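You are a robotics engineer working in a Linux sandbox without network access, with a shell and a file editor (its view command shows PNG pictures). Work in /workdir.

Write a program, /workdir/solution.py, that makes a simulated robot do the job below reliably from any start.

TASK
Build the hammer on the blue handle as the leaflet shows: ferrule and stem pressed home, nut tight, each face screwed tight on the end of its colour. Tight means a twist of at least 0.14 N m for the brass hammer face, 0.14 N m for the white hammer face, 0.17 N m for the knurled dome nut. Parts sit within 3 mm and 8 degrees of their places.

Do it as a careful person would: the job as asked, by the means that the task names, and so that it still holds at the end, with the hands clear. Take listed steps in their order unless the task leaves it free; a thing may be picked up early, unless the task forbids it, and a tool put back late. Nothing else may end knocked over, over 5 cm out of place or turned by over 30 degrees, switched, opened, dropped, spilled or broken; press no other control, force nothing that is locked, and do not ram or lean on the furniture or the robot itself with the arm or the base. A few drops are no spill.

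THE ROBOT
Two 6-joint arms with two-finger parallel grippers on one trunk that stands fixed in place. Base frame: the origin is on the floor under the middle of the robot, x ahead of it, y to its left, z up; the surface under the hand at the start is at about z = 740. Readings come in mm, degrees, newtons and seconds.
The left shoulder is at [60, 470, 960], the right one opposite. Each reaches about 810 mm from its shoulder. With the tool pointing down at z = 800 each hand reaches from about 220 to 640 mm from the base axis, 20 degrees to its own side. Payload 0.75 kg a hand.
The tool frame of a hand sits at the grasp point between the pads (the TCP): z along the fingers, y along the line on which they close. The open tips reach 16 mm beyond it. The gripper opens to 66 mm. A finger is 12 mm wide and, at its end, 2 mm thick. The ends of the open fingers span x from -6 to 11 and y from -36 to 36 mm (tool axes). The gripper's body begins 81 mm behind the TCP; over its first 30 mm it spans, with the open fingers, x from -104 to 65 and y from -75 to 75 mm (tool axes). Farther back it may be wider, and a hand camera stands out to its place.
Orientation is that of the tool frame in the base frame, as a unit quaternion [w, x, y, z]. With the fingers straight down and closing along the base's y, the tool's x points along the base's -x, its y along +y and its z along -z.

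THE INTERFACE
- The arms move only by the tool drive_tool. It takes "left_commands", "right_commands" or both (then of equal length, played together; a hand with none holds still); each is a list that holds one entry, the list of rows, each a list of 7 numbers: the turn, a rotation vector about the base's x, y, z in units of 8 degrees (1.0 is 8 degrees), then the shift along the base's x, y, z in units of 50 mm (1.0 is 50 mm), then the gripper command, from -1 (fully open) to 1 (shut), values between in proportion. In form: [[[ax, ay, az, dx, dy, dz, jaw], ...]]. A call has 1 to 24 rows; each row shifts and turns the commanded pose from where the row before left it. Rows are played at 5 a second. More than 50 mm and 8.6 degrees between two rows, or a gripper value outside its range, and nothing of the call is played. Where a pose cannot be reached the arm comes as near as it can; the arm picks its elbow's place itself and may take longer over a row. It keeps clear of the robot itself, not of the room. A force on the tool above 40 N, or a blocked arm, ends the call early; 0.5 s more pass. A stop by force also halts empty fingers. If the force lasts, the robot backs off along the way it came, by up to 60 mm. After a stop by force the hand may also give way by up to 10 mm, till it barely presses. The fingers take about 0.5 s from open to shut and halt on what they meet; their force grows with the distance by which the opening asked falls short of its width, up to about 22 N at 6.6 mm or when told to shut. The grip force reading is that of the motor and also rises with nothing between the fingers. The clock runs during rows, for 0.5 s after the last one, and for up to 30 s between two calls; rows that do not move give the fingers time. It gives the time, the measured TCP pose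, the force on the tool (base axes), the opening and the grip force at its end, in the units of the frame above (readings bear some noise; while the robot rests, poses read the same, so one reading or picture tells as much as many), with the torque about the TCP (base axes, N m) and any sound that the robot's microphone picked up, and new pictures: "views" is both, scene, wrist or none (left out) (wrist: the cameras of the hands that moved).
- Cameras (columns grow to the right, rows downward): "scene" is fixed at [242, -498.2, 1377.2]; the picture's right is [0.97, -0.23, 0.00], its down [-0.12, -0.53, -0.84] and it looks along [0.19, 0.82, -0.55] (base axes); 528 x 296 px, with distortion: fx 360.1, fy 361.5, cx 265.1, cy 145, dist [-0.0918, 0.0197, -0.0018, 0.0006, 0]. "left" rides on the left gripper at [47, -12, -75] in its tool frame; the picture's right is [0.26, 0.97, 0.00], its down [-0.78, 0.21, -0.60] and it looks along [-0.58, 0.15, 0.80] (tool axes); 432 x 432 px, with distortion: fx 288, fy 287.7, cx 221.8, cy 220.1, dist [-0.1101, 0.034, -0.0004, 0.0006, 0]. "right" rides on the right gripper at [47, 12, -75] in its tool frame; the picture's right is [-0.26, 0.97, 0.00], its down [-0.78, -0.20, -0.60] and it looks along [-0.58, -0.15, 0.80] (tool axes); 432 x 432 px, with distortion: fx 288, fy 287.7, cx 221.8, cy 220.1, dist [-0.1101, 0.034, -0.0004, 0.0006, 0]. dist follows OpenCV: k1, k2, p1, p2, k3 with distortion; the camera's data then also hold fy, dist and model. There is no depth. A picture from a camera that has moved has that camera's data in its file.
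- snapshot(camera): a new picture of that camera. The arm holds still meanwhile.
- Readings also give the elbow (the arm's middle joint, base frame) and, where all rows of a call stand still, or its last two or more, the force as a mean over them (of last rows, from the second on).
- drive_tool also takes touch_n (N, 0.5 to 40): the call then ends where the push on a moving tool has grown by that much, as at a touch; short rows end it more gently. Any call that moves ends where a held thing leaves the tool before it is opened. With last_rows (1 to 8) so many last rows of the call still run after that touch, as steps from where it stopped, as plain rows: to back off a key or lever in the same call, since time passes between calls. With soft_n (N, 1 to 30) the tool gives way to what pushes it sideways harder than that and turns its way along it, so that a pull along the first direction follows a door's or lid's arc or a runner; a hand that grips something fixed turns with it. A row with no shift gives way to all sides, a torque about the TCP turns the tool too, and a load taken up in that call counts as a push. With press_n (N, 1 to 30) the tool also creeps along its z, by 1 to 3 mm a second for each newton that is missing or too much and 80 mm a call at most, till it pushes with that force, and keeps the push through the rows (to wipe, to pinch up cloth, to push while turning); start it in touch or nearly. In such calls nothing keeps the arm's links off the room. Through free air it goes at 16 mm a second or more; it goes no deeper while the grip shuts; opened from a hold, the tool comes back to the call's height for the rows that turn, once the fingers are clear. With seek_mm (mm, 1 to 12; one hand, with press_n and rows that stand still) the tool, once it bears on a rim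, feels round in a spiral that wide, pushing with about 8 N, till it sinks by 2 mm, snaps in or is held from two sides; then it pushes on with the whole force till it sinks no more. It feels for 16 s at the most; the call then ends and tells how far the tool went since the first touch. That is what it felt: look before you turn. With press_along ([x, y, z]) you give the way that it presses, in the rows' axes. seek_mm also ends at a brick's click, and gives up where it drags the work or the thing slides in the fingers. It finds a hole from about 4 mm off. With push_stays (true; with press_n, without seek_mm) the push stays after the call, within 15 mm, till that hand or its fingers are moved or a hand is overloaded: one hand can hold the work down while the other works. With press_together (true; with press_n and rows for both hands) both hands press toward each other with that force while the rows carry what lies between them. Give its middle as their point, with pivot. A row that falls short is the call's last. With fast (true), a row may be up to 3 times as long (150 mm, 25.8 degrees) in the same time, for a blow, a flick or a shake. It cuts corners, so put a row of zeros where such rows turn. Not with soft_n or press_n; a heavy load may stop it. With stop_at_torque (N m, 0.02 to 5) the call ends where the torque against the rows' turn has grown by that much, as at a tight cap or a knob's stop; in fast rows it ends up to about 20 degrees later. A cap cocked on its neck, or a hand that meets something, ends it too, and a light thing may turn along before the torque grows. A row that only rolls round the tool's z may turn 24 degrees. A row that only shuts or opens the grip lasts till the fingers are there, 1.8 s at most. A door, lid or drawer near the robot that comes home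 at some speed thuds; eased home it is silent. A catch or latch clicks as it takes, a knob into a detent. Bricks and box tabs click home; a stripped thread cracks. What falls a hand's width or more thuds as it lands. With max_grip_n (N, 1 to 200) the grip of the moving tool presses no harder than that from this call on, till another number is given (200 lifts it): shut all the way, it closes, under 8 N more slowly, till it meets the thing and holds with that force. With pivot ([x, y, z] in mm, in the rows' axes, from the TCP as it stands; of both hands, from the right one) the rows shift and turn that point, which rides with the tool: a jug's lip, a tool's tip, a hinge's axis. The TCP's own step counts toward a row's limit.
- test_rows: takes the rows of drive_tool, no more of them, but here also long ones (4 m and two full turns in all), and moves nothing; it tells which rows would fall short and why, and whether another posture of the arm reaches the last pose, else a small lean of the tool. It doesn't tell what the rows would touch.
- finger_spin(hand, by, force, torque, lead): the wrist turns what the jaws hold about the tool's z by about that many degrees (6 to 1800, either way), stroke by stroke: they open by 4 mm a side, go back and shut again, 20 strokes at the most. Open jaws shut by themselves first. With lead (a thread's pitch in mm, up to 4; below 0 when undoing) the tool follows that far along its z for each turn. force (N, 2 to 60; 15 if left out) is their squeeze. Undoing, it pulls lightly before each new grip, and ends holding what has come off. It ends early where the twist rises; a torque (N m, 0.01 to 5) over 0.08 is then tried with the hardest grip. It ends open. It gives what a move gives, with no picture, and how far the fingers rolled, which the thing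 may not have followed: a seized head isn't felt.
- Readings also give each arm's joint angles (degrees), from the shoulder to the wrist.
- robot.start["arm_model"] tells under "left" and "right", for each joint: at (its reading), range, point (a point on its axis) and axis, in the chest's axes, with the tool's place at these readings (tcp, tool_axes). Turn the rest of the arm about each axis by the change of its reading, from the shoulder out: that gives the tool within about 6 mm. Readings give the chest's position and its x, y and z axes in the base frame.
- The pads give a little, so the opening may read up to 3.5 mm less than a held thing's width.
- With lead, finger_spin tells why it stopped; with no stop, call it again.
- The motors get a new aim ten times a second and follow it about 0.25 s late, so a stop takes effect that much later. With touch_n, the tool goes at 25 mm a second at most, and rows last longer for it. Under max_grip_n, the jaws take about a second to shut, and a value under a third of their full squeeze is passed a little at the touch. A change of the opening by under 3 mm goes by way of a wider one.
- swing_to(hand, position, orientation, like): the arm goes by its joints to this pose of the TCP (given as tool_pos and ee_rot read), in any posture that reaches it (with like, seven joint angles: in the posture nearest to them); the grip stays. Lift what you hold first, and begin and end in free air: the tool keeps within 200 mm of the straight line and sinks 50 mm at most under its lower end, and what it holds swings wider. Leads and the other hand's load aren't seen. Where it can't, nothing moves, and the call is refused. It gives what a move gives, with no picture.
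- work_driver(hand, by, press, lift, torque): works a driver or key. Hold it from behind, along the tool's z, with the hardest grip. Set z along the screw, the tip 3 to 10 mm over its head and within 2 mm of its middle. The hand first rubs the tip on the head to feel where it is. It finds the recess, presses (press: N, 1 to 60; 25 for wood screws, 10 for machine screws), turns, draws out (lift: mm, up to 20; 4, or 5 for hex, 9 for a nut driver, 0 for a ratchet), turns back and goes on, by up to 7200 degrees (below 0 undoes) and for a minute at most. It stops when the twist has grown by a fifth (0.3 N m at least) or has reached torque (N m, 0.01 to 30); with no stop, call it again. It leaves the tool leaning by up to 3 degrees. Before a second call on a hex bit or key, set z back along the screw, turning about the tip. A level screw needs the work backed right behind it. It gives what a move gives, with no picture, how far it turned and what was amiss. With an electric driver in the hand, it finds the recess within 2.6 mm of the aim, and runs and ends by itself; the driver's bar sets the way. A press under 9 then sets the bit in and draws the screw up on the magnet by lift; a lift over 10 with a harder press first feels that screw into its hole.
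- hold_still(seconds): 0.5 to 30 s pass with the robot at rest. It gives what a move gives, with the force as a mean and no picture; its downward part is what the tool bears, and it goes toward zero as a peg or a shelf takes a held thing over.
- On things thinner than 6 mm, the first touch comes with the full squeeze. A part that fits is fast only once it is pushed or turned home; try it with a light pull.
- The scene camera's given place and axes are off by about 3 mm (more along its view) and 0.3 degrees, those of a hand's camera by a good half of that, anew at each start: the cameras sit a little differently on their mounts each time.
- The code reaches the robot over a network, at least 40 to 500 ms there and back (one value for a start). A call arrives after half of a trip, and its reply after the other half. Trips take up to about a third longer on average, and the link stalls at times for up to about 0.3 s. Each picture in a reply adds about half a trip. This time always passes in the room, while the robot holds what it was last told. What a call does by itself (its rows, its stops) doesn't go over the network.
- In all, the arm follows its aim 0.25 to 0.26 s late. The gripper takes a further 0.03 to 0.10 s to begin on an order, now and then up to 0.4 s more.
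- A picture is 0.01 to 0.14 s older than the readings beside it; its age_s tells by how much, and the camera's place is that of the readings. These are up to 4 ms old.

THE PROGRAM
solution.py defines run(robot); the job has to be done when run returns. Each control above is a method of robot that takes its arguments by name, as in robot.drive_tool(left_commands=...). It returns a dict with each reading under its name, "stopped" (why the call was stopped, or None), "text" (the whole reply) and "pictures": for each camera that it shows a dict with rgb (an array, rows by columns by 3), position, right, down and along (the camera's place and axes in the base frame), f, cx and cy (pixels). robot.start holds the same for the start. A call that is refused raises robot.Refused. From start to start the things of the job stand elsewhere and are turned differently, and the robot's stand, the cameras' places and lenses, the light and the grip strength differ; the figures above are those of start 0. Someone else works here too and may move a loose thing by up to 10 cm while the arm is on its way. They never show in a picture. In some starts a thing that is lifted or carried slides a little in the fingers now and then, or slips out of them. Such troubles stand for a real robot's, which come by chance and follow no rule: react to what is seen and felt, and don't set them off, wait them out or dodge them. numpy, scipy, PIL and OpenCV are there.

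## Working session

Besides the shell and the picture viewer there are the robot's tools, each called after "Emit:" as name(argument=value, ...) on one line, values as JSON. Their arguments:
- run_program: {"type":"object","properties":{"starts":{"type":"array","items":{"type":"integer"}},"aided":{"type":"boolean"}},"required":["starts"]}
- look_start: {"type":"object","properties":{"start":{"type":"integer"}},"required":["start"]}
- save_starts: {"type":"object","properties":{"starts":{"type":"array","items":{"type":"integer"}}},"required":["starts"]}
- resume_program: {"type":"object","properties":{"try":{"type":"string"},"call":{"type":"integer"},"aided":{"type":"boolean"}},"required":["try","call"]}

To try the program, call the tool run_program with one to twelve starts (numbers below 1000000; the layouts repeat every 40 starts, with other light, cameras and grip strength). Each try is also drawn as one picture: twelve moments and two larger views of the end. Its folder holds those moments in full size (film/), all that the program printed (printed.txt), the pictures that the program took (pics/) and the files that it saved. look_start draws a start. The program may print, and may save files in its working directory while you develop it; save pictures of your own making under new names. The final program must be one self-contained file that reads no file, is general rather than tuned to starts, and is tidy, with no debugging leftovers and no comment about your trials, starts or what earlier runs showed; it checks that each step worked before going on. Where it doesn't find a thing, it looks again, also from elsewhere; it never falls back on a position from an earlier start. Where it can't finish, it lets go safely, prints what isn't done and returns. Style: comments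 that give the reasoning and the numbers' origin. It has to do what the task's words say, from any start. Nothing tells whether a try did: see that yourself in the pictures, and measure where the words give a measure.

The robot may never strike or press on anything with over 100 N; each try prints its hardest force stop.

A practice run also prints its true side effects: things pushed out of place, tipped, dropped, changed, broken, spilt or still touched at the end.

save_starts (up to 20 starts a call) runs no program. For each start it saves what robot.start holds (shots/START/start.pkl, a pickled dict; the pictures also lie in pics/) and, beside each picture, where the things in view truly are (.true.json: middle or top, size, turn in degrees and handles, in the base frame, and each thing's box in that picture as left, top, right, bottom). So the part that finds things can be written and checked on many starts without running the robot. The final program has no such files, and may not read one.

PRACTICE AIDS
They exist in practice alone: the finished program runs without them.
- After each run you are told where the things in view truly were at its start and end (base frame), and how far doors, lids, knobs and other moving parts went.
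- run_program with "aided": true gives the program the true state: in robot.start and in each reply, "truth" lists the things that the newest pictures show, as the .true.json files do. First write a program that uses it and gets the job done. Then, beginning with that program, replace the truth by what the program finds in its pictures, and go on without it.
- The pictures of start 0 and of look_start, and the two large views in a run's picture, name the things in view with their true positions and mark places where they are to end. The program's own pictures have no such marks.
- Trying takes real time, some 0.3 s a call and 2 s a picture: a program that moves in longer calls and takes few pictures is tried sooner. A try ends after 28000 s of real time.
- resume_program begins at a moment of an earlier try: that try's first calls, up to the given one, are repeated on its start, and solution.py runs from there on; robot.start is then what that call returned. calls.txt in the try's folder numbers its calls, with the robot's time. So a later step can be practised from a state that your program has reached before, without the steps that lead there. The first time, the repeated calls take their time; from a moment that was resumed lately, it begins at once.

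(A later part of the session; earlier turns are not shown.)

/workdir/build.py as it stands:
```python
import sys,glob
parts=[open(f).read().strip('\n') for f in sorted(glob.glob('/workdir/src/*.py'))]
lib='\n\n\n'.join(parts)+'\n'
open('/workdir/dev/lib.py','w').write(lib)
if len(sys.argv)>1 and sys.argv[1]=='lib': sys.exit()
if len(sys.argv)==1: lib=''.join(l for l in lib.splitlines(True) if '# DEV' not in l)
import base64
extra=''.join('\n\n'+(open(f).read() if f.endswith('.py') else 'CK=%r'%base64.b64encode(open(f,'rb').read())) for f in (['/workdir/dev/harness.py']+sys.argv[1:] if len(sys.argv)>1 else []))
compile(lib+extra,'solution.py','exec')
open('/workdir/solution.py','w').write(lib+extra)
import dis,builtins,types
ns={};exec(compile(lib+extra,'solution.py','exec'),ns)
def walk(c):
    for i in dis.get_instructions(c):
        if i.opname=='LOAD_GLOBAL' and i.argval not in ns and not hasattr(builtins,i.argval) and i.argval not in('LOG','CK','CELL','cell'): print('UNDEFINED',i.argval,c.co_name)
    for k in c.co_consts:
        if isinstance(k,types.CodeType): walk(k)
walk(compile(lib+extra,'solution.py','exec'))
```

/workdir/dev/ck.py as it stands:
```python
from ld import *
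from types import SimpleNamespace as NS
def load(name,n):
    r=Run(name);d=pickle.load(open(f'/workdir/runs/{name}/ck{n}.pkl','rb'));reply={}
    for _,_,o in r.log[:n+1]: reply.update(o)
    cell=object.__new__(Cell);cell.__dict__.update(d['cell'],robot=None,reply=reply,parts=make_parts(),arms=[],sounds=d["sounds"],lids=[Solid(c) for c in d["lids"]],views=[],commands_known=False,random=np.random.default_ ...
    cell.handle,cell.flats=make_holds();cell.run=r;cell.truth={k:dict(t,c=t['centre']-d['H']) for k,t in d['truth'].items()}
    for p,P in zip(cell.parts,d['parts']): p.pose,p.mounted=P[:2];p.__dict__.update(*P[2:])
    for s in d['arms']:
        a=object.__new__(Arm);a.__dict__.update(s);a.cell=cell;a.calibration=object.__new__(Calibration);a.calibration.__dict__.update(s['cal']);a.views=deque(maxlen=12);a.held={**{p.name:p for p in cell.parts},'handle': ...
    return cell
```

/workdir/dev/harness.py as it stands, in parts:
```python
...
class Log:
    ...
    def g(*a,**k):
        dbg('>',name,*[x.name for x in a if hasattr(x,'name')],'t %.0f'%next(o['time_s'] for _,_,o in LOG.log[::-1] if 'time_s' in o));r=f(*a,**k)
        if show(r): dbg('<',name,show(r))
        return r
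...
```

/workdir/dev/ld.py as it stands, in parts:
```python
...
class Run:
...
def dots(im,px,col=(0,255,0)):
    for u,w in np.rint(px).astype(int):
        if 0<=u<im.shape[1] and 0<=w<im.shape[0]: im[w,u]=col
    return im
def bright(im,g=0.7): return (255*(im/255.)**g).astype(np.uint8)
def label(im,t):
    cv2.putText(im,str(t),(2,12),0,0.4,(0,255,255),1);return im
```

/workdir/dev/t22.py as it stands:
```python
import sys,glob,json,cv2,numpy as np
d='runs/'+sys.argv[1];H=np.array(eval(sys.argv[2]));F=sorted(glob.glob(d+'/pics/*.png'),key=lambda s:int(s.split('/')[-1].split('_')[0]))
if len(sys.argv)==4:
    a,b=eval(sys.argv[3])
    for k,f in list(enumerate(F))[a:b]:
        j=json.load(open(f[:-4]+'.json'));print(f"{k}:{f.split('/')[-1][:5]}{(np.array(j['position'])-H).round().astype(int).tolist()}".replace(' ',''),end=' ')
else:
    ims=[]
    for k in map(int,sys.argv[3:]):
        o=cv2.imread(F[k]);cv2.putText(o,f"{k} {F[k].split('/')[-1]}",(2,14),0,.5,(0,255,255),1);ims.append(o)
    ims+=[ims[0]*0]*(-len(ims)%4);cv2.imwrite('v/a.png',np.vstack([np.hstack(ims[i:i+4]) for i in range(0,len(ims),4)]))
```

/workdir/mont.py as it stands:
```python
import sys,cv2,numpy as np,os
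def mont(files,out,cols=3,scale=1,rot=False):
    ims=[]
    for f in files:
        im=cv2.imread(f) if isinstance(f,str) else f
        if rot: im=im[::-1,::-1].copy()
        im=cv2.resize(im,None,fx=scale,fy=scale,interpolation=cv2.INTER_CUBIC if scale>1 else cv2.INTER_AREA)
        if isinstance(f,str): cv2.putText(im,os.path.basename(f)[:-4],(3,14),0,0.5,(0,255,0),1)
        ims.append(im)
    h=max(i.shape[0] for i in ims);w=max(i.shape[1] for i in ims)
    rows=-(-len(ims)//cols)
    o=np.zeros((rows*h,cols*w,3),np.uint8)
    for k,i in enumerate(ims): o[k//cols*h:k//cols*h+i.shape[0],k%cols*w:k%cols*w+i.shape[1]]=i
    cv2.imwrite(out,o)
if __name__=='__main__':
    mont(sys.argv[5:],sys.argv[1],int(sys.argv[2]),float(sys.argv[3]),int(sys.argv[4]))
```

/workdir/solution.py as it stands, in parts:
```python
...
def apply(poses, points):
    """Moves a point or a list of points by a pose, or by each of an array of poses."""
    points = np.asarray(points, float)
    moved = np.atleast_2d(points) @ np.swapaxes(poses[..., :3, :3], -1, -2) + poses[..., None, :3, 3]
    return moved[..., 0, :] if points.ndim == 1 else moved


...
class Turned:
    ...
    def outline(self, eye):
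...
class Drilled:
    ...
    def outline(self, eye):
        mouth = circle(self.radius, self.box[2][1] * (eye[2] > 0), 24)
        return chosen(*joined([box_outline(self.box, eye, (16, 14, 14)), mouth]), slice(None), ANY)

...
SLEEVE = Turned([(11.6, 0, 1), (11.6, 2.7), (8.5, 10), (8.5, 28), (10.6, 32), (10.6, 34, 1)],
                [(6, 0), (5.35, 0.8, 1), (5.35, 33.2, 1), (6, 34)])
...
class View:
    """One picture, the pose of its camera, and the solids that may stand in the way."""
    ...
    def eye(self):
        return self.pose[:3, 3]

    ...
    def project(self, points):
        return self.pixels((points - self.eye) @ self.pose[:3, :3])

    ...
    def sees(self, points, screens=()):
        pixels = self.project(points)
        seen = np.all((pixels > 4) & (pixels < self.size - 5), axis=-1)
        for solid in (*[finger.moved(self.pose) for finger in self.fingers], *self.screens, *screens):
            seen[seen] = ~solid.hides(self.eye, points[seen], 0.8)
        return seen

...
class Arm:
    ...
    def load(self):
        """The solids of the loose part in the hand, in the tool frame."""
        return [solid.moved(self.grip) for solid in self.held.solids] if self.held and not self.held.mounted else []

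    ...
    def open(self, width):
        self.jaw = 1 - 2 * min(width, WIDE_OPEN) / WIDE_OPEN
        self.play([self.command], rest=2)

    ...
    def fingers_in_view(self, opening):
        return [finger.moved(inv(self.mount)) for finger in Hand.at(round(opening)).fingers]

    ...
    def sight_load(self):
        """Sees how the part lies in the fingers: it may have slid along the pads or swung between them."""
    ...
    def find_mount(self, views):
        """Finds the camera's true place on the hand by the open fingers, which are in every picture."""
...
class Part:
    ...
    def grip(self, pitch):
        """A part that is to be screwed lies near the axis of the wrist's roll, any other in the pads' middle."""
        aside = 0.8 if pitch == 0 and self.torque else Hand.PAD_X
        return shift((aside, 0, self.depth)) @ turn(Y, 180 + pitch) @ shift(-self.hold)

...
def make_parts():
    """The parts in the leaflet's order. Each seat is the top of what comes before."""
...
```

```bash
cd /workdir; cat dev/t19.py; cat dev/t20.py; cat src/g_*.py
```

```text
import sys;sys.path.insert(0,'/workdir/dev')
from ck import *
import time
c=load('057_start105',143);p=c.parts[1];a=c.arms[0]
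for pt in (0,5,7,8,9,10,12,15,17,20,30): print(pt,'%.1f %.1f'%(best_seat(a,p,p.grip(pt))[0],best_seat(a,p,p.grip(-pt))[0]),end=' | ')
g=plan_grasp(c,p,c.hammer_solids());print('\n',g.cost,pitch_of(g.grip))
c=load('057_start95',279);r=c.run;ims=[]
loads=[n for n in r.notes if n['kind']=='load' and n['name']=='stem']
for l in loads:
    v=r.view(l['n']+1);a=next(a for a in c.arms if a.name==v.arm);reply={}
    for _,_,o in r.log[:l['n']+2]: reply.update(o)
    c.reply=reply;a.held,a.grip=c.parts[1],l['grip'];v.pose=a.tool@a.mount;a.look=lambda:v
    t=time.time();f=a.sight_load();T=v.truth.get('stem')
    print(l['n']+1,f.count,round(f.support,2),apply(f.pose,52*Z),angle(f.pose[:3,2],Z).round(1),T and (T['centre']-np.array([485,55,754]),T['tilt']),'%.1fs'%(time.time()-t))
    im=bright(v.rgb[...,::-1].copy());P=STEM.outline(apply(inv(f.pose),v.eye))[0];P=apply(f.pose,P);im=cv2.resize(im,None,fx=2,fy=2);dots(im,v.project(P[v.sees(P)])*2+.5);ims.append(label(im[100:800,150:750].copy(),l['n']+1))
cv2.imwrite('v/a.png',np.hstack(ims[:3]))
import sys;sys.path.insert(0,'/workdir/dev')
from ck import *
import os
rows=[]
for d in sorted(glob.glob('runs/05[1-57]_*')):
    name=d[5:];cks=sorted(int(f.split('ck')[-1][:-4]) for f in glob.glob(d+'/ck*.pkl'))
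    try: c=load(name,cks[min(2,len(cks)-1)])
    except Exception as e: continue
    r=c.run;H=pickle.load(open(f'{d}/ck{cks[0]}.pkl','rb'))['H']
    for l in [n for n in r.notes if n['kind']=='load' and n['name']=='stem'][:8]:
        v=r.view(l['n']+1);a=next(a for a in c.arms if a.name==v.arm);reply={}
        for _,_,o in r.log[:l['n']+2]: reply.update(o)
        c.reply=reply;a.held,a.grip=c.parts[1],l['grip'];v.pose=a.tool@a.mount;a.look=lambda:v
        f=a.sight_load();T=v.truth.get('stem')
        if T: rows.append((np.degrees(np.arctan2(-l['grip'][0,2],-l['grip'][2,2])),f.count,f.support,norm(apply(a.tool@a.grip,52*Z)-(T['centre']-H)),name,l['n']+1))
for p in sorted({round(r[0]/10)*10 for r in rows}):
    R=[r for r in rows if round(r[0]/10)*10==p];w=max(R,key=lambda r:r[3])
    print(p,len(R),'count %d sup %.2f/%.2f err %.1f max %.1f'%(np.median([r[1] for r in R]),np.median([r[2] for r in R]),min(r[2] for r in R),np.median([r[3] for r in R]),w[3]),w[4:])
# ---------------------------------------------------------------------------------------- cell

class Cell:
    """The robot, and all that is known of what stands round it."""
    # Upper arm upright, forearm level and turned a little inward, hand down: high and out of the way.
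    PARK = {"left": (-15, 0, 85, 0, 80, 0), "right": (15, 0, 85, 0, 80, 0)}

    def __init__(self, robot):
        self.robot, self.reply, self.sounds, self.commands_known = robot, robot.start, [], False
        self.parts, self.lids, self.random = make_parts(), [], np.random.default_rng(0)
        self.views = []  # the pictures from above that still show things as they lie
        self.handle, self.flats = make_holds()
        self.hammer = np.eye(4)  # its pose: it can spin and lean in its block
        self.leaflet = Leaflet.stood(LIP[0][1] + 10)  # as near as it can be, till it is seen
        self.bench = find_bench(View(robot.start["pictures"]["scene"]), 740).pose
        chest = np.array(robot.start["chest position"])
        self.arms = [Arm(self, name, shift(chest + robot.start["arm_model"][name]["point"][1]))
                     for name in ("left", "right")]

    def call(self, control, **arguments):
        try:
            reply = getattr(self.robot, control)(**arguments)
        except self.robot.Refused as refusal:
            raise Trouble(f"{control} was refused: {refusal}") from refusal
        self.reply = {**self.reply, **reply}
        self.sounds += re.findall("[a-z]+", str(reply.get("heard") or ""))
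        return reply

    def relax(self):
        """A stop of either arm changes the commanded postures of both, so both are set anew."""
        self.commands_known = False
        for arm in self.arms:
            arm.relax()
        self.commands_known = True

    @property
    def missing(self):
        return [part for part in self.parts if part.pose is None and not part.mounted and not self.holder_of(part)]

    @property
    def loose(self):
        return [part for part in self.parts if part.pose is not None and not part.mounted and not self.holder_of(part)]

    def holder_of(self, part):
        return next((arm for arm in self.arms if arm.held is part), None)

    def forget(self, part):
        part.pose, part.last_pose, part.mounted, part.gap, part.mishaps = None, part.pose, False, 0.0, 0
        self.views = []

    def loose_solids(self, but=()):
        return [solid.moved(part.pose) for part in self.loose if part not in but for solid in part.solids]

    def hammer_solids(self, before=None):
        """The hammer as it stands, or as it will stand when that part's turn comes."""
        parts = self.parts[:self.parts.index(before)] if before else [part for part in self.parts if part.mounted]
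        solids = [Bench.handle, Bench.neck] + [solid.moved(part.place) for part in parts for solid in part.solids]
        return [solid.moved(self.hammer) for solid in solids]

    def surroundings(self, but=(), sink=0.0):
        """All but the hammer and the arms. Fingertips may come nearer to the floors by the sink."""
        deck = Solid.box((-300, 190), (-650, 650), (700, 838)).moved(inv(self.bench))  # carries the arms
        floors = [floor.moved(shift(-sink * Z)) for floor in Bench.floors + self.lids]
        return [deck, Leaflet.solid.moved(self.leaflet), *floors, *Bench.fixtures, *self.loose_solids(but)]

    def solids(self):
        return self.surroundings() + self.hammer_solids()

    def height(self, points):
        """The level of what is under these points."""
        level = np.full(points.shape[:-1], TABLE_Z)
        for solid in Bench.floors + self.lids + [Bench.lip, Bench.block, Bench.holder]:
            top = solid.corners[:, 2].max()
            level = np.where(solid.distance(points * (1, 1, 0) + (top - 0.1) * Z) < 0, np.maximum(level, top), level)
        return level

    def screens(self):
        """What can hide a loose part."""
        return [Bench.board.moved(shift(-2 * Z)), Bench.lip, Bench.block, Bench.holder, *self.hammer_solids()]

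    def park(self, arm):
        if sweep(arm.joints, self.PARK[arm.name]) > 30:
            arm.travel(self.PARK[arm.name])
```

```bash
cd /workdir; cat src/c_*.py; cat runs/061_start666441/pics/123_left.json; ls runs/061_start666441/pics | sed -n 55,75p | tr '\n' ' '; grep -n "SLEEVE" src/b_*.py; sed -n 92,126p runs/061_start666441/calls.txt | tr '\n' ';'
```

```text
# -------------------------------------------------------------------------------------- vision

class View:
    """One picture, the pose of its camera, and the solids that may stand in the way."""

    def __init__(self, picture):
        self.rgb = np.asarray(picture["rgb"])
        self.focal = np.array([picture["f"], picture.get("fy", picture["f"])])
        self.centre = np.array([picture["cx"], picture["cy"]])
        self.distortion = np.array(picture.get("dist", np.zeros(5)), float)
        self.pose = frame(picture["position"], picture["along"], picture["right"])
        self.size = np.array(self.rgb.shape[1::-1])
        self.screens, self.fingers = [], []  # the fingers are kept in the camera's own frame

    @property
    def eye(self):
        return self.pose[:3, 3]

    def pixels(self, local):
        """Pixels of points in the camera's frame; far outside the picture for those behind it."""
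        x, y = np.moveaxis(local[..., :2] / np.maximum(local[..., 2:], 1e-3), -1, 0).clip(-3, 3)
        k1, k2, p1, p2, k3 = self.distortion
        r2 = np.minimum(x * x + y * y, 1.6)
        gain = 1 + r2 * (k1 + r2 * (k2 + r2 * k3))
        return self.centre + self.focal * np.stack([x * gain + 2 * p1 * x * y + p2 * (r2 + 2 * x * x),
                                                    y * gain + 2 * p2 * x * y + p1 * (r2 + 2 * y * y)], axis=-1)

    def project(self, points):
        return self.pixels((points - self.eye) @ self.pose[:3, :3])

    def rays(self, pixels):
        matrix = np.r_[np.c_[np.diag(self.focal), self.centre], [Z]]
        flat = cv2.undistortPoints(pixels.reshape(-1, 1, 2).astype(float), matrix, self.distortion)[:, 0]
        return unit(np.c_[flat, np.ones(len(flat))] @ self.pose[:3, :3].T).reshape(pixels.shape[:-1] + (3,))

    def sees(self, points, screens=()):
        pixels = self.project(points)
        seen = np.all((pixels > 4) & (pixels < self.size - 5), axis=-1)
        for solid in (*[finger.moved(self.pose) for finger in self.fingers], *self.screens, *screens):
            seen[seen] = ~solid.hides(self.eye, points[seen], 0.8)
        return seen

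    def normals(self, points, directions):
        along = unit(self.project(points + 0.1 * directions) - self.project(points))
        return np.stack([-along[..., 1], along[..., 0]], axis=-1)

    @cached_property
    def light(self):
        """The picture with its gamma undone: only there does blur leave an edge in its place."""
        return ((self.rgb / 255.0) ** 2.2).astype(np.float32)

    @cached_property
    def channels(self):
        """Log brightness and log colour ratios, whose steps do not depend on light or colour cast."""
        red, green, blue = np.moveaxis(np.log(cv2.GaussianBlur(self.rgb.astype(np.float32), (0, 0), 0.7) + 12), 2, 0)
        return {BRIGHTER: (red + green) / 2, BLUER: 2 * (blue - red),
                GREENER: 3 * green - 1.5 * (red + blue), REDDER: red - blue}

    @cached_property
    def contours(self):
        """Each pixel's edge as a vector up to 1 long, at twice the angle of its normal, so that signs drop out."""
        root = cv2.GaussianBlur(np.sqrt(self.light), (0, 0), 0.8)
        across, down = cv2.Sobel(root, -1, 1, 0) / 8, cv2.Sobel(root, -1, 0, 1) / 8
        doubled = np.dstack([(across ** 2 - down ** 2).sum(axis=2), 2 * (across * down).sum(axis=2)])
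        size = norm(doubled, axis=2)
        # Set against grain and against its strongest neighbour, so a strong edge is no wider than a weak one.
        return doubled / (cv2.dilate(size, np.ones((3, 3))) + 0.015 ** 2)[..., None]

    def edges(self, pixels, normals, channels, reach):
        """How far along each normal the best edge within reach lies, and its strength (0 to 1)."""
        offset, strength = np.zeros(len(pixels)), np.zeros(len(pixels))
        for channel in np.unique(channels):
            these = channels == channel
            at, normal, span, rough, sure = pixels[these], normals[these], reach, 0.0, 1.0
            if channel != ANY:
                step = profile_steps(self.channels[channel], at, normal, reach)[0][..., 0]
                rough, sure = best_peak(step, step / 0.1, reach)
                at, span = at + normal * rough[:, None], 2
            step, level = profile_steps(self.light, at, normal, span)
            step = norm(step, axis=2)
            # Grain grows with the root of the light; 0.08 is some five times what it gives.
            fine, clear = best_peak(step, step / (np.sqrt(level.mean(axis=2)) + 0.05) / 0.08, span)
            offset[these], strength[these] = rough + fine, np.sqrt(sure * clear) if channel != ANY else clear
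        return offset, strength


def sample(image, pixels):
    """The picture's values at a two-dimensional array of pixels."""
    pixels = pixels.astype(np.float32)
    values = cv2.remap(image, pixels[..., 0], pixels[..., 1], cv2.INTER_LINEAR, borderMode=cv2.BORDER_REPLICATE)
    return np.atleast_3d(values)


def profile_steps(image, pixels, normals, reach):
    """The change per pixel and the level along each normal, at half pixels, over 3 pixels' width."""
    line_pixels = pixels[:, None] + np.arange(-reach - 1, reach + 1.1, 0.5)[:, None] * normals[:, None]
    aside = np.stack([-normals[:, 1], normals[:, 0]], axis=1)[:, None]
    profile = sum(sample(image, line_pixels + k * aside) for k in (-1, 0, 1)) / 3
    return profile[:, 2:] - profile[:, :-2], profile[:, 1:-1]


def best_peak(step, strength, reach):
    places = np.arange(-reach, reach + 0.1, 0.5)
    before, here, after = step[:, :-2], step[:, 1:-1], step[:, 2:]
    strength = np.where((here >= before) & (here > after), strength[:, 1:-1].clip(0, 2), 0)
    pick = np.arange(len(step)), (strength * np.exp(-(places / reach) ** 2)).argmax(axis=1)
    bend = np.minimum(before[pick] - 2 * here[pick] + after[pick], -1e-9)
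    return places[pick[1]] + (0.25 * (before[pick] - after[pick]) / bend).clip(-1, 1), strength[pick].clip(0, 1)


class Fit:
    """Moves a shape till its outline lies on the edges in the views.

    The move is a twist about the pivot, whose covariance is known beforehand. After the fit,
    pose is the shape's, move the twist, information what the pictures alone say about it,
    count the number of outline points in sight, and support the share of them on an edge.
    """
    NOISE = 0.5  # px; twice the scatter of single edge points, as neighbours share their errors

    def __init__(self, shape, start, views, covariance, reaches, pivot=None, screens=(), first=None):
        pivot = start if pivot is None else pivot
        prior = inv(covariance)
        self.pose = start if first is None else first
        self.move = untwist(inv(pivot) @ self.pose @ inv(start) @ pivot)
        for reach in reaches:
            moved_pivot = pivot @ shift(self.move[:3])
            slopes, offsets, strengths = joined([self.measure(shape, v, moved_pivot, reach, screens) for v in views])
            step, scale = np.zeros(6), max(reach / 4, 0.5)
            for _ in range(4):
                miss = offsets - slopes @ step
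                weights = strengths / (1 + (miss / scale) ** 2) / max(self.NOISE, scale) ** 2
                self.information = slopes.T @ (slopes * weights[:, None])
                step = np.linalg.solve(self.information + prior, slopes.T @ (weights * offsets) - prior @ self.move)
            self.move = np.r_[self.move[:3] + step[:3], untwist(turn(step[3:]) @ turn(self.move[3:]))[3:]]
            self.pose = pivot @ twist(self.move) @ inv(pivot) @ start
        self.count = len(offsets)
        self.support = np.sum(strengths * np.exp(-(offsets - slopes @ step) ** 2 / 2)) / max(self.count, 1)
        self.covariance = inv(self.information + prior)

    def measure(self, shape, view, pivot, reach, screens):
        """For each outline point in sight: its pixel shift per unit of twist, and the edge near it."""
        points, directions, channels = shape.outline(apply(inv(self.pose), view.eye))
        points, directions = apply(self.pose, points), directions @ self.pose[:3, :3].T
        seen = view.sees(points, screens)
        if not seen.any():
            return np.zeros((0, 6)), np.zeros(0), np.zeros(0)
        points = points[seen]
        pixels, normals = view.project(points), view.normals(points, directions[seen])
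        nudged = apply(pivot @ NUDGES @ inv(pivot), points)
        slopes = np.sum((view.project(nudged) - pixels) * normals, axis=2).T / NUDGE
        return (slopes, *view.edges(pixels, normals, channels[seen], reach))


NUDGE = 0.01
NUDGES = twist(NUDGE * np.eye(6))


def scan(shape, poses, offsets, views, blur=1.0):
    """For each pose, shifted by each offset: how well the shape's outline lies along contours (up to 1)."""
    scores, counts = np.zeros((len(poses), len(offsets))), np.full((len(poses), 1), 10.0)
    for view in views:
        contours = cv2.GaussianBlur(view.contours, (0, 0), blur)
        for k, start in enumerate(poses):
            points, directions, _ = shape.outline(apply(inv(start), view.eye))
            points, directions = apply(start, points), directions @ start[:3, :3].T
            seen = view.sees(points)
            if seen.any():
                u, v = view.normals(points[seen], directions[seen]).T
                found = sample(contours, view.project(points[seen] + offsets[:, None]))
                scores[k] += found[..., 0] @ (u * u - v * v) + found[..., 1] @ (2 * u * v)
                counts[k] += seen.sum()
    return scores / counts


def peaks(scores, poses, offsets, count):
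    """The best poses of a scan that differ from one another by 3 mm or 12 degrees."""
    found = []
    for flat in np.argsort(-scores, axis=None)[:400]:
        candidate = shift(offsets[flat % len(offsets)]) @ poses[flat // len(offsets)]
        if all(norm((candidate - other)[:3] * (10, 10, 10, 1)) > 3 for other in found):
            found.append(candidate)
            if len(found) == count:
                break
    return found


def search_near(shape, start, views, covariance, pivot=None):
    """A fit that first scans round the start, twice as far as the covariance suggests."""
    offsets = grid(*[np.linspace(-2, 2, 1 + 2 * int(2 * d)) * d * (d >= 0.5) for d in np.sqrt(np.diag(covariance)[:3])])
    offsets = offsets @ (start if pivot is None else pivot)[:3, :3].T
    starts = [start, *peaks(scan(shape, [start], offsets, views), [start], offsets, 3)]
    return max((Fit(shape, start, views, covariance, (4, 3, 2, 2), pivot, first=first) for first in starts),
               key=lambda fit: fit.support)


def spread(mm, degrees):
    """The covariance of a pose that may be that far off; each is one number or three."""
    return np.diag(np.r_[np.broadcast_to(mm, 3), np.broadcast_to(degrees, 3)] ** 2.0)


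def best_camera(view, cameras, blur):
    """Of many poses of the camera, the one from which the bench's outline best matches the picture."""
    slopes = np.zeros((len(view.channels) + 1, *(view.size[::-1] + 2), 2), np.float32)
    for channel, image in view.channels.items():
        slope = np.dstack([cv2.Sobel(image, -1, 1, 0), cv2.Sobel(image, -1, 0, 1)]) / 8
        size = norm(slope, axis=2, keepdims=True)
        slopes[channel, 1:-1, 1:-1] = cv2.GaussianBlur(slope * size / (size ** 2 + 0.01), (0, 0), blur)
    points, directions, channels = Bench.outline(cameras[:, :3, 3].mean(axis=0))
    scores = []
    for some in np.array_split(inv(cameras), len(cameras) // 1000 + 1):
        pixels = view.pixels(apply(some, points))
        along = unit(view.pixels(apply(some, points + directions)) - pixels)
        u, v = np.moveaxis(np.clip(np.rint(pixels).astype(int) + 1, 0, view.size + 1), -1, 0)
        slope = slopes[channels, v, u]
        scores.append(np.sum(slope[..., 1] * along[..., 0] - slope[..., 0] * along[..., 1], axis=1))
    return cameras[np.concatenate(scores).argmax()]


def find_bench(view, table_height):
    """The bench's pose in the frame of the view's camera pose, with the fit that proves it."""
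    middle, camera = np.array([450.0, 0.0, 0.0]), view.pose
    # First all that the arms can reach, then the neighbourhood of the best match.
    for span, step, blur in (((250, 350, 30), (12, 12, 5), 3), ((12, 12, 5), (3, 3, 1), 1.5)):
        places = middle + grid(*[np.arange(-a, a + 1, b) for a, b in zip(span, step)])
        benches = shift(places * (1, 1, 0) + Z * (table_height - TABLE_Z)) @ turn(Z, places[:, 2])
        bench = camera @ inv(best_camera(view, inv(benches) @ camera, blur))
        middle = untwist(bench)[[0, 1, 5]]
    return Fit(Bench, bench, [view], spread((10, 10, 3), (0.3, 0.3, 2)), (4, 3, 2))
{"position": [444.9, 124.9, 913.6], "right": [-0.9908, -0.0895, 0.1016], "down": [-0.0588, 0.9606, 0.2716], "along": [-0.1219, 0.2632, -0.957], "f": 288.0, "cx": 221.8, "cy": 220.1, "fy": 287.7, "dist": [-0.1101, 0.034, -0.0004, 0.0006, 0], "model": "radial", "age_s": 0.045}115_left.json 115_left.png 123_left.json 123_left.png 126_left.json 126_left.png 127_left.json 127_left.png 151_left.json 151_left.png 153_left.json 153_left.png 157_left.json 157_left.png 161_left.json 161_left.png 164_left.json 164_left.png 166_left.json 166_left.png 169_right.json 157:SLEEVE = Turned([(11.6, 0, 1), (11.6, 2.7), (8.5, 10), (8.5, 28), (10.6, 32), (10.6, 34, 1)],
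92 218.7 s snapshot;93 220.7 s drive_tool;94 222.9 s drive_tool;95 223.8 s drive_tool;96 224.8 s drive_tool;97 225.8 s drive_tool;98 227.1 s drive_tool;99 229.4 s drive_tool;100 229.5 s snapshot;101 233.3 s drive_tool;102 233.3 s snapshot;103 233.6 s snapshot;104 236.7 s drive_tool;105 237.7 s drive_tool;106 238.8 s drive_tool;107 239.7 s drive_tool;108 240.7 s drive_tool;109 241.6 s drive_tool;110 242.8 s drive_tool;111 243.8 s drive_tool;112 244.8 s drive_tool;113 245.7 s drive_tool;114 248.3 s drive_tool;115 249.8 s drive_tool;116 251.4 s drive_tool;117 253.0 s drive_tool;118 256.5 s drive_tool;119 258.1 s drive_tool;120 259.9 s drive_tool;121 261.3 s drive_tool;122 263.4 s drive_tool;123 267.8 s drive_tool;124 269.2 s drive_tool;125 269.2 s snapshot;126 272.2 s drive_tool;
```

```bash
cd /workdir; cat dev/ck.py; cat dev/ld.py | head -70; cat dev/x17.py
```

```text
from ld import *
from types import SimpleNamespace as NS
def load(name,n):
    r=Run(name);d=pickle.load(open(f'/workdir/runs/{name}/ck{n}.pkl','rb'));reply={}
    for _,_,o in r.log[:n+1]: reply.update(o)
    cell=object.__new__(Cell);cell.__dict__.update(d['cell'],robot=None,reply=reply,parts=make_parts(),arms=[],sounds=d["sounds"],lids=[Solid(c) for c in d["lids"]],views=[],commands_known=False,random=np.random.default_rng(0))
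    cell.handle,cell.flats=make_holds();cell.run=r;cell.truth={k:dict(t,c=t['centre']-d['H']) for k,t in d['truth'].items()}
    for p,P in zip(cell.parts,d['parts']): p.pose,p.mounted=P[:2];p.__dict__.update(*P[2:])
    for s in d['arms']:
        a=object.__new__(Arm);a.__dict__.update(s);a.cell=cell;a.calibration=object.__new__(Calibration);a.calibration.__dict__.update(s['cal']);a.views=deque(maxlen=12);a.held={**{p.name:p for p in cell.parts},'handle':cell.handle,'flats':cell.flats}.get(s['held']);cell.arms.append(a)
    return cell
import sys; sys.path.insert(0,'/workdir/dev')
from lib import *
import pickle,glob
from mont import mont
np.set_printoptions(precision=2,suppress=True,linewidth=220)
NAMES={'hammer ferrule':'ferrule','steel hammer stem':'stem','copper neck sleeve':'sleeve','black hammer head':'head','knurled dome nut':'nut','brass hammer face':'brass face','white hammer face':'white face','drilled hammer handle':'handle','steel holding block':'block'}
class Run:
    def __init__(s,name):
        s.name=name;s.log,s.notes=pickle.load(open(f'/workdir/runs/{name}/log.pkl','rb'))
        s.vn={}
        for n in s.notes:
            if n['kind']=='view': s.vn[n['of']]={**s.vn.get(n['of'],{}),**n}
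    def view(s,n,cam=None):
        o=s.log[n][2];p=dict(o['pictures'][cam] if cam else next(iter(o['pictures'].values())));p['rgb']=cv2.imdecode(p['png'],1)
        v=View(p);v.n=n;v.truth={NAMES[t['name']]:t for t in o.get('truth') or [] if t['name'] in NAMES}
        if n in s.vn:
            d=s.vn[n];v.pose=d['pose'];v.arm=d['arm'];v.mount=d['mount'];v.opening=d['opening'];v.tool=v.pose@inv(v.mount)
            v.fingers=[f.moved(inv(v.mount)) for f in Hand.at(round(v.opening)).fingers]
        return v
def virtual(v,centre,half,size=300,up=Z):
    """upright virtual close-up; returns image and projector"""
    F=frame(v.eye,centre-v.eye,np.cross(centre-v.eye,up)+1e-6);d=norm(centre-v.eye)
    g=(np.arange(size)+.5)/size*2*half-half;xx,yy=np.meshgrid(g,g)
    px=v.project(apply(F,np.stack([xx,yy,0*xx+d],-1).reshape(-1,3))).reshape(size,size,2).astype(np.float32)
    im=cv2.remap(v.rgb,px[...,0],px[...,1],cv2.INTER_CUBIC)[...,::-1].copy()
    def pr(P):
        c=apply(inv(F),P);return (c[...,:2]/c[...,2:]*d+half)/(2*half)*size-.5
    return im,pr
def dots(im,px,col=(0,255,0)):
    for u,w in np.rint(px).astype(int):
        if 0<=u<im.shape[1] and 0<=w<im.shape[0]: im[w,u]=col
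    return im
def bright(im,g=0.7): return (255*(im/255.)**g).astype(np.uint8)
def label(im,t):
    cv2.putText(im,str(t),(2,12),0,0.4,(0,255,255),1);return im
def err(p,at):
    if p.name not in LOG.truth: return ''
    tilt=angle(at[:3,2],Z);tilt=180-tilt if p.name=='white face' else tilt
    return 'e %.1f t %d/%d'%(norm(apply(at,p.middle)-truth(p.name)),tilt,LOG.truth[p.name]['tilt'])
_rec=recognise
def recognise(cell,p,spot,views,h=()):
    r=_rec(cell,p,spot,views,h)
    if r[0]>0.6 or h: dbg('match','NEAR' if h else '',p.name,'%.2f'%r[0],apply(r[1],p.middle).round(),len(views),err(p,r[1]))
    if h: note('near',name=p.name,spot=spot,views=[v.n for v in views],pose=r[1])
    return r
_sn=search_near
def search_near(shape,start,views,*a):
    f=_sn(shape,start,views,*a);n=[p.name for p in CELL.parts if p.shape is shape][0]
    if f.count>50 and (f.support<.5 or norm(start[:3,3]-views[0].eye)<190): dbg('seen',n,f.count,'%.2f'%f.support,f.move[:3].round(1))
    return f
_sg=sight_gap
def sight_gap(cell,p,v,g):
    r=_sg(cell,p,v,g);dbg('gap',p.name,'%.1f sup %.2f'%r,'ang %.0f'%angle(v.eye-(cell.hammer@p.seat)[:3,3],(cell.hammer@p.seat)[:3,2]),tr(p.name)[6:50]);return r
_il=inspect_load
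def inspect_load(a):
    p=a.held;f=_il(a);ax=f.pose[:3,2];dbg('inspect',p.name,f.count,'%.2f'%f.support,f.move,'centre',apply(f.pose,p.middle),'tilt %.1f yaw %.1f'%(angle(ax,Z),(np.degrees(np.arctan2(ax[1],ax[0])))%180-90),tr(p.name));note('inspect',name=p.name,pose=f.pose,of=a.other.views[-1].n,tool=a.tool,opening=a.opening)
_survey=survey
def survey(cell):
    global CELL
    CELL=cell;_survey(cell);note('survey',views=[v.n for v in cell.views],leaflet=cell.leaflet);dbg('lids',len(cell.lids),'missing',[p.name for p in cell.missing])
_persist=persist
def persist(step,cell,*a,**k):
    def s(*x):
        try: step(*x)
        except Exception as t: dbg('TROUBLE' if isinstance(t,Trouble) else 'TROUBLE BUG '+traceback.format_exc()[-600:],t,'@',' '.join(f.name for f in traceback.extract_tb(t.__traceback__) if len(f.name)>2));checkpoint(cell);raise
    r=_persist(s,cell,*a,**k)
    if step.__name__ in('slide_on','screw_on','survey'): dbg('DONE' if r else 'FAILED',*[p.name for p in a]);checkpoint(cell)
    return r
_roll=Arm.roll
def roll(a,d,rest=1):
    _roll(a,d,rest)
    if rest==0 and a.jaw==1: LOG.f.write('%d '%(100*a.resistance))
Arm.roll=roll
for n_ in ('look_closely','locate','retake','move_aside'): wrap(n_)
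if 'CK' in globals():
    def main(robot):
        global CELL
        CELL=cell=restore(robot)
        for a in cell.arms: a.snapshot()
        if not cell.parts[0].mounted:
            for part in cell.parts[1:]: persist(lay_ready, cell, part, tries=3)
        for p in cell.parts[globals().get('FIRST',0):globals().get('LAST',7)]:
            if not persist(screw_on if p.torque else slide_on,cell,p): break
        for arm in cell.arms: persist(clear_away, cell, arm, tries=3)
```

```bash
cd /workdir; python3 build.py lib >/dev/null; cp dev/final_v2.py solution.py; cat > dev/t23.py <<'E'
import sys;sys.path.insert(0,'/workdir/dev')
from ld import *
import json
def pic(d,name):
    j=json.load(open(f'runs/{d}/pics/{name}.json'));j['rgb']=cv2.imread(f'runs/{d}/pics/{name}.png')[...,::-1];return View(j)
class A(Arm):
    tool=np.eye(4)
    def __init__(s,d,side,n=6):
        r=Run('057_start105');s.mount=next(v['mount'] for v in r.vn.values() if v['arm']==side)
        s.name=side;F=sorted(glob.glob(f'runs/{d}/pics/0??_{side}.png'))[:n]
        s.find_mount([pic(d,f.split('/')[-1][:-4]) for f in F])
def overlay(v,shape,P,t):
    im=bright(v.rgb[...,::-1].copy());Q=apply(P,shape.outline(apply(inv(P),v.eye))[0]);im=cv2.resize(im,None,fx=3,fy=3,interpolation=cv2.INTER_CUBIC);dots(im,v.project(Q[v.sees(Q)])*3+1);return label(im[420:900,430:910].copy(),t)
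if __name__=='__main__':
    d='061_start666441';a=A(d,'left');p=make_parts()[2];a.held=p;ims=[]
    for pt in (-30,-20,-10,10,20,30):
        a.grip=p.grip(pt)
        for n in ('123','126'):
            v=pic(d,n+'_left');v.pose=a.mount;v.fingers=a.fingers_in_view(15);a.look=lambda:v
            f=a.sight_load();g=f.pose;print(pt,n,f.count,round(f.support,2),'pitch %.1f'%np.degrees(np.arctan2(-g[0,2],-g[2,2])),g[:3,3],apply(g,p.hold))
            if pt<0: ims.append(overlay(v,SLEEVE,g,f'{pt} {n}'))
    cv2.imwrite('v/a.png',np.vstack([np.hstack(ims[0::2]),np.hstack(ims[1::2])]))
E
rm -f v/*; python3 dev/t23.py
```

```text
-30 123 65 0.92 pitch -19.7 [-4.18  0.24 28.08] [2.56 0.23 9.25]
-30 126 81 0.8 pitch -3.4 [ 0.99  0.02 36.97] [ 2.19  0.11 17.01]
-20 123 65 0.93 pitch -19.7 [-4.19  0.24 28.09] [2.56 0.23 9.26]
-20 126 81 0.8 pitch -3.5 [ 0.99  0.02 36.96] [ 2.2   0.1  16.99]
-10 123 65 0.93 pitch -19.7 [-4.15  0.22 28.01] [2.6  0.21 9.18]
-10 126 81 0.8 pitch -3.5 [ 1.01  0.01 36.91] [ 2.22  0.1  16.95]
10 123 75 0.64 pitch -14.3 [-0.79  0.33 28.16] [4.15 0.13 8.78]
10 126 83 0.8 pitch -3.4 [ 1.04 -0.02 36.91] [ 2.23  0.08 16.95]
20 123 80 0.53 pitch -7.9 [ 3.63  0.01 27.39] [ 6.39 -0.28  7.59]
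20 126 81 0.79 pitch -3.1 [ 0.87  0.1  37.42] [ 1.94  0.08 17.45]
30 123 106 0.37 pitch 5.5 [11.25  0.49 28.7 ] [9.34 0.15 8.8 ]
30 126 94 0.59 pitch 3.8 [ 8.34 -0.2  31.52] [ 7.01 -0.34 11.56]
```

View /workdir/v/a.png

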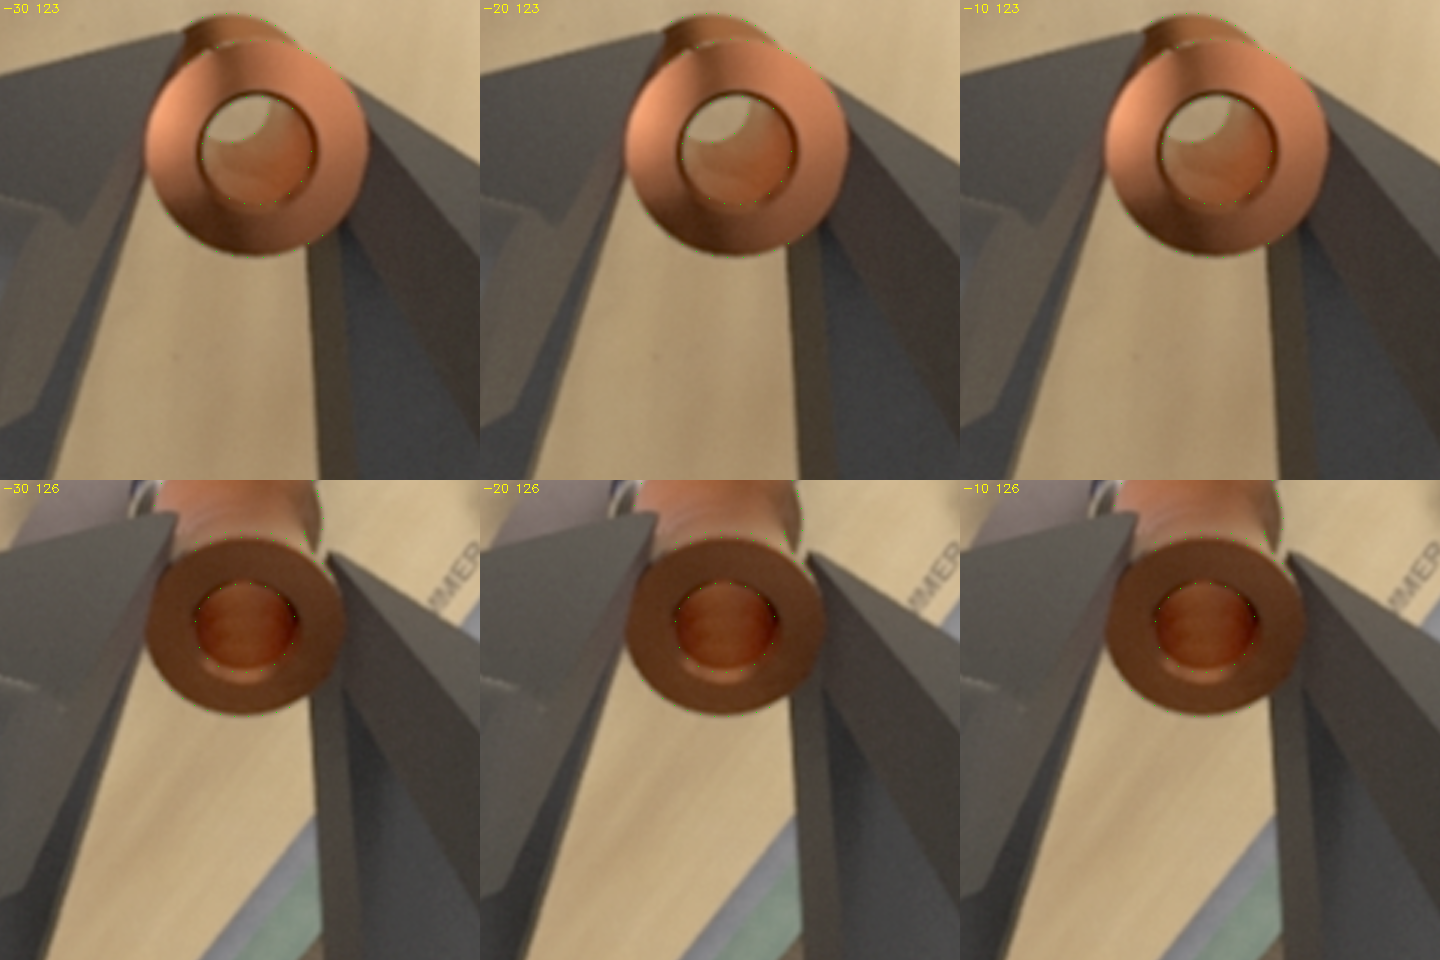

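```bash
cd /workdir; cat src/d_*.py; python3 - <<'E'
import json
for n in (1,36):
    import glob
    f=sorted(glob.glob(f'shots/{n}/**/*scene*.true.json',recursive=True))[0]
    t=json.load(open(f)); t=t if isinstance(t,list) else t.get('things',t)
    print(n,[(x['name'][-12:],x.get('middle') or x.get('centre') or x.get('top')) for x in t if 'nut' in x['name'] or 'handle' in x['name']])
E
python3 dev/t22.py 061_start262476 "(0,0,754)" "(35,175)"
```

```text
# ---------------------------------------------------------------------------------- kinematics
# Both arms are alike. The link sizes are those of robot.start["arm_model"]; the angles here all
# count counter-clockwise about the link's own z or y, and poses are taken from the shoulder.

UPPER_ARM, FOREARM, WRIST_TO_TCP = np.array([60.0, 0.0, 300.0]), 300.0, 199.7
# The joints' ranges less a margin. The elbow stays short of straight (11), the wrist's bend away
# from 0, where its two rolls swap, and the upper arm does not lean back into the robot's stand.
JOINT_LOW = np.array([-100.0, -14.0, 28.0, -168.0, 14.0, -168.0])
JOINT_HIGH = np.array([100.0, 68.0, 160.0, 168.0, 119.0, 168.0])


def links(joints):
    """The poses of upper arm, forearm and tool."""
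    a = np.moveaxis(np.asarray(joints, float), -1, 0)
    upper = turn(Z, a[0]) @ turn(Y, a[1])
    fore = upper @ shift(UPPER_ARM) @ turn(Y, a[2]) @ turn(Z, a[3])
    return upper, fore, fore @ shift(FOREARM * Z) @ turn(Y, a[4]) @ turn(Z, a[5]) @ shift(WRIST_TO_TCP * Z)


def joints_for(tool):
    """The angles that give this pose with the elbow up; beyond reach the elbow comes out just past its limit."""
    wrist = tool[..., :3, 3] - WRIST_TO_TCP * tool[..., :3, 2]
    length, crank = norm(UPPER_ARM), np.arctan2(UPPER_ARM[0], UPPER_ARM[2])
    bend = np.arccos(((norm(wrist, axis=-1) ** 2 - length ** 2 - FOREARM ** 2) / (2 * length * FOREARM)).clip(-1, 0.978))
    lean = (np.arctan2(norm(wrist[..., :2], axis=-1), wrist[..., 2])
            - np.arctan2(FOREARM * np.sin(bend), length + FOREARM * np.cos(bend)))
    arm = np.degrees([np.arctan2(wrist[..., 1], wrist[..., 0]), lean - crank, bend + crank])
    rest = turn(Y, -arm[1] - arm[2]) @ turn(Z, -arm[0]) @ tool
    hand = np.degrees([np.arctan2(rest[..., 1, 2], rest[..., 0, 2]), np.arccos(np.clip(rest[..., 2, 2], -1, 1)),
                       np.arctan2(rest[..., 2, 1], -rest[..., 2, 0])])
    return np.moveaxis(np.r_[arm, hand], 0, -1)


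def leeway(joints):
    """How far the joint nearest to its limit is from it."""
    return np.minimum(joints - JOINT_LOW, JOINT_HIGH - joints).min(axis=-1)


class Calibration:
    """Where an arm's tool truly is in the bench frame, learnt from its camera's sightings of the bench.

    The error has 18 parts: a twist of the shoulder, a zero for each joint and a twist of the tool.
    """
    PRIOR = np.diag(np.r_[15, 15, 15, 0.7, 0.7, 2, 1, 1, 1, 4, 4, 4, 1.5, 1.5, 2.5, 0.3, 0.3, 0.3] ** -2.0)
    REST = spread(0.4, 0.08)  # what those parts leave unexplained

    def __init__(self, shoulder):
        self.shoulder = shoulder
        self.error, self.covariance = np.zeros(18), inv(self.PRIOR)
        self.sightings = []

    def links(self, joints, error=None):
        error = self.error if error is None else error
        root = self.shoulder @ twist(error[..., :6])
        upper, fore, tool = links(joints + error[..., 6:12])
        return root @ upper, root @ fore, root @ tool @ twist(error[..., 12:])

    def tool(self, joints, error=None):
        return self.links(joints, error)[2]

    def joints(self, tool):
        root = self.shoulder @ twist(self.error[:6])
        return joints_for(inv(root) @ tool @ inv(twist(self.error[12:]))) - self.error[6:12]

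    def slopes(self, joints):
        """The tool's twist, in its own frame, per unit of each part of the error."""
        nudged = self.tool(joints[..., None, :], self.error + NUDGE * np.eye(18))
        return np.swapaxes(untwist(inv(self.tool(joints))[..., None, :, :] @ nudged), -1, -2) / NUDGE

    def doubt(self, joints):
        """The covariance of the tool's pose."""
        slopes = self.slopes(joints)
        return slopes @ self.covariance @ slopes.T + self.REST

    def add(self, joints, tool, information):
        """Takes in one sighting. One that disagrees with the others loses its weight."""
        self.sightings.append((joints, tool, np.linalg.solve(np.eye(6) + information @ self.REST, information)))
        joints, tools, information = map(np.array, zip(*self.sightings))
        for tolerance in (1e4, 100, 15, 15):
            miss, slopes = untwist(inv(self.tool(joints)) @ tools), self.slopes(joints)
            surprise = np.einsum("ni,nij,nj->n", miss, information, miss)
            weighted = information @ slopes / (1 + surprise / tolerance)[:, None, None]
            self.covariance = inv(np.einsum("nij,nik->jk", slopes, weighted) + self.PRIOR)
            self.error = self.error + self.covariance @ (np.einsum("ni,nij->j", miss, weighted) - self.PRIOR @ self.error)
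1 [('led dome nut', [480.0, -188.0, 751.0]), ('ammer handle', [485.0, 55.0, 833.0])]
36 [('led dome nut', [287.0, 46.0, 756.0]), ('ammer handle', [435.0, 105.0, 833.0])]
35:161_l[379,126,347] 36:162_l[379,126,347] 37:181_l[291,21,191] 38:185_r[486,1,149] 39:207_l[425,276,272] 40:209_l[467,354,273] 41:211_l[423,15,279] 42:217_r[386,-127,244] 43:219_r[496,-202,244] 44:221_r[286,-260,234] 45:225_r[479,-1,144] 46:236_r[479,3,141] 47:238_r[387,20,141] 48:247_l[372,42,128] 49:257_l[374,35,125] 50:259_l[421,161,341] 51:260_l[421,161,341] 52:277_l[474,269,220] 53:280_l[222,22,121] 54:296_l[197,88,244] 55:298_l[304,149,268] 56:302_l[536,300,253] 57:307_r[423,-128,259] 58:309_r[358,-130,263] 59:311_r[459,27,275] 60:315_l[278,185,161] 61:318_l[346,72,162] 62:321_l[219,55,137] 63:323_l[310,33,163] 64:327_l[324,180,156] 65:330_l[213,118,160] 66:333_r[423,-36,168] 67:335_r[541,-89,158] 68:338_r[456,-116,156] 69:343_l[513,352,258] 70:345_l[502,319,272] 71:347_l[331,-105,269] 72:350_r[416,-235,248] 73:352_r[452,-180,250] 74:356_r[285,197,280] 75:361_l[541,391,177] 76:363_l[555,230,168] 77:365_l[424,329,163] 78:367_l[292,166,173] 79:369_l[380,30,167] 80:372_l[230,20,161] 81:374_l[358,-91,292] 82:378_l[419,381,256] 83:382_l[476,-14,286] 84:387_r[497,-236,240] 85:389_r[577,-84,261] 86:391_r[186,208,270] 87:395_r[537,-122,168] 88:397_r[633,-142,157] 89:400_r[474,-195,154] 90:405_l[417,270,228] 91:407_l[307,210,242] 92:409_l[504,255,256] 93:414_l[360,-66,263] 94:417_l[297,80,261] 95:419_l[516,286,272] 96:422_r[444,-57,260] 97:424_r[384,-96,238] 98:426_r[386,-218,251] 99:429_r[434,-53,164] 100:431_r[563,-48,145] 101:435_r[349,64,186] 102:439_l[504,457,174] 103:441_l[560,308,161] 104:446_l[657,439,163] 105:448_l[520,413,167] 106:450_l[574,558,167] 107:452_l[429,437,143] 108:455_l[388,296,243]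 109:457_l[418,269,279] 110:459_l[434,291,270] 111:464_r[500,-213,255] 112:466_r[269,-185,250] 113:468_r[365,-257,231] 114:472_l[293,198,155] 115:474_l[284,36,159] 116:477_l[344,114,185] 117:479_l[313,157,147] 118:481_l[328,-7,166] 119:484_l[196,43,155] 120:487_r[553,-77,182] 121:490_r[484,-201,156] 122:493_r[433,-105,158] 123:497_l[496,338,264] 124:499_l[477,229,236] 125:501_l[467,347,264] 126:504_r[350,-193,247] 127:506_r[257,212,258] 128:509_r[325,-154,256] 129:512_r[550,-202,151] 130:515_r[593,-86,161] 131:517_r[430,-122,149] 132:520_l[559,488,168] 133:523_l[456,382,153] 134:525_l[638,362,149] 135:527_l[499,269,155] 136:529_l[486,393,150] 137:531_l[611,348,153] 138:535_l[570,187,256] 139:537_l[470,257,228] 140:540_l[374,248,243] 141:545_l[357,345,255] 142:548_l[348,-87,256] 143:550_l[288,96,260] 144:553_r[388,-264,233] 145:555_r[402,-52,267] 146:557_r[290,24,247] 147:559_r[428,-31,169] 148:562_r[550,-72,148] 149:565_r[466,-122,151] 150:567_r[468,-68,187] 151:570_r[325,-16,170] 152:572_r[381,-109,156] 153:575_l[497,299,240] 154:577_l[367,449,255] 155:580_l[274,-110,268] 156:583_r[255,-227,248] 157:585_r[215,164,250] 158:587_r[322,-120,262] 159:591_l[541,350,168] 160:593_l[435,340,139] 161:595_l[571,440,162] 162:597_l[545,450,174] 163:600_l[475,335,148] 164:602_l[634,348,170] 165:604_l[562,259,172] 166:607_l[543,395,181] 167:609_l[435,315,168] 168:612_l[357,-80,254] 169:615_l[400,-26,262] 170:617_l[458,-37,276] 171:622_r[427,-149,265] 172:624_r[473,-107,246] 173:626_r[449,-144,276] 174:630_l[262,134,167] 
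```

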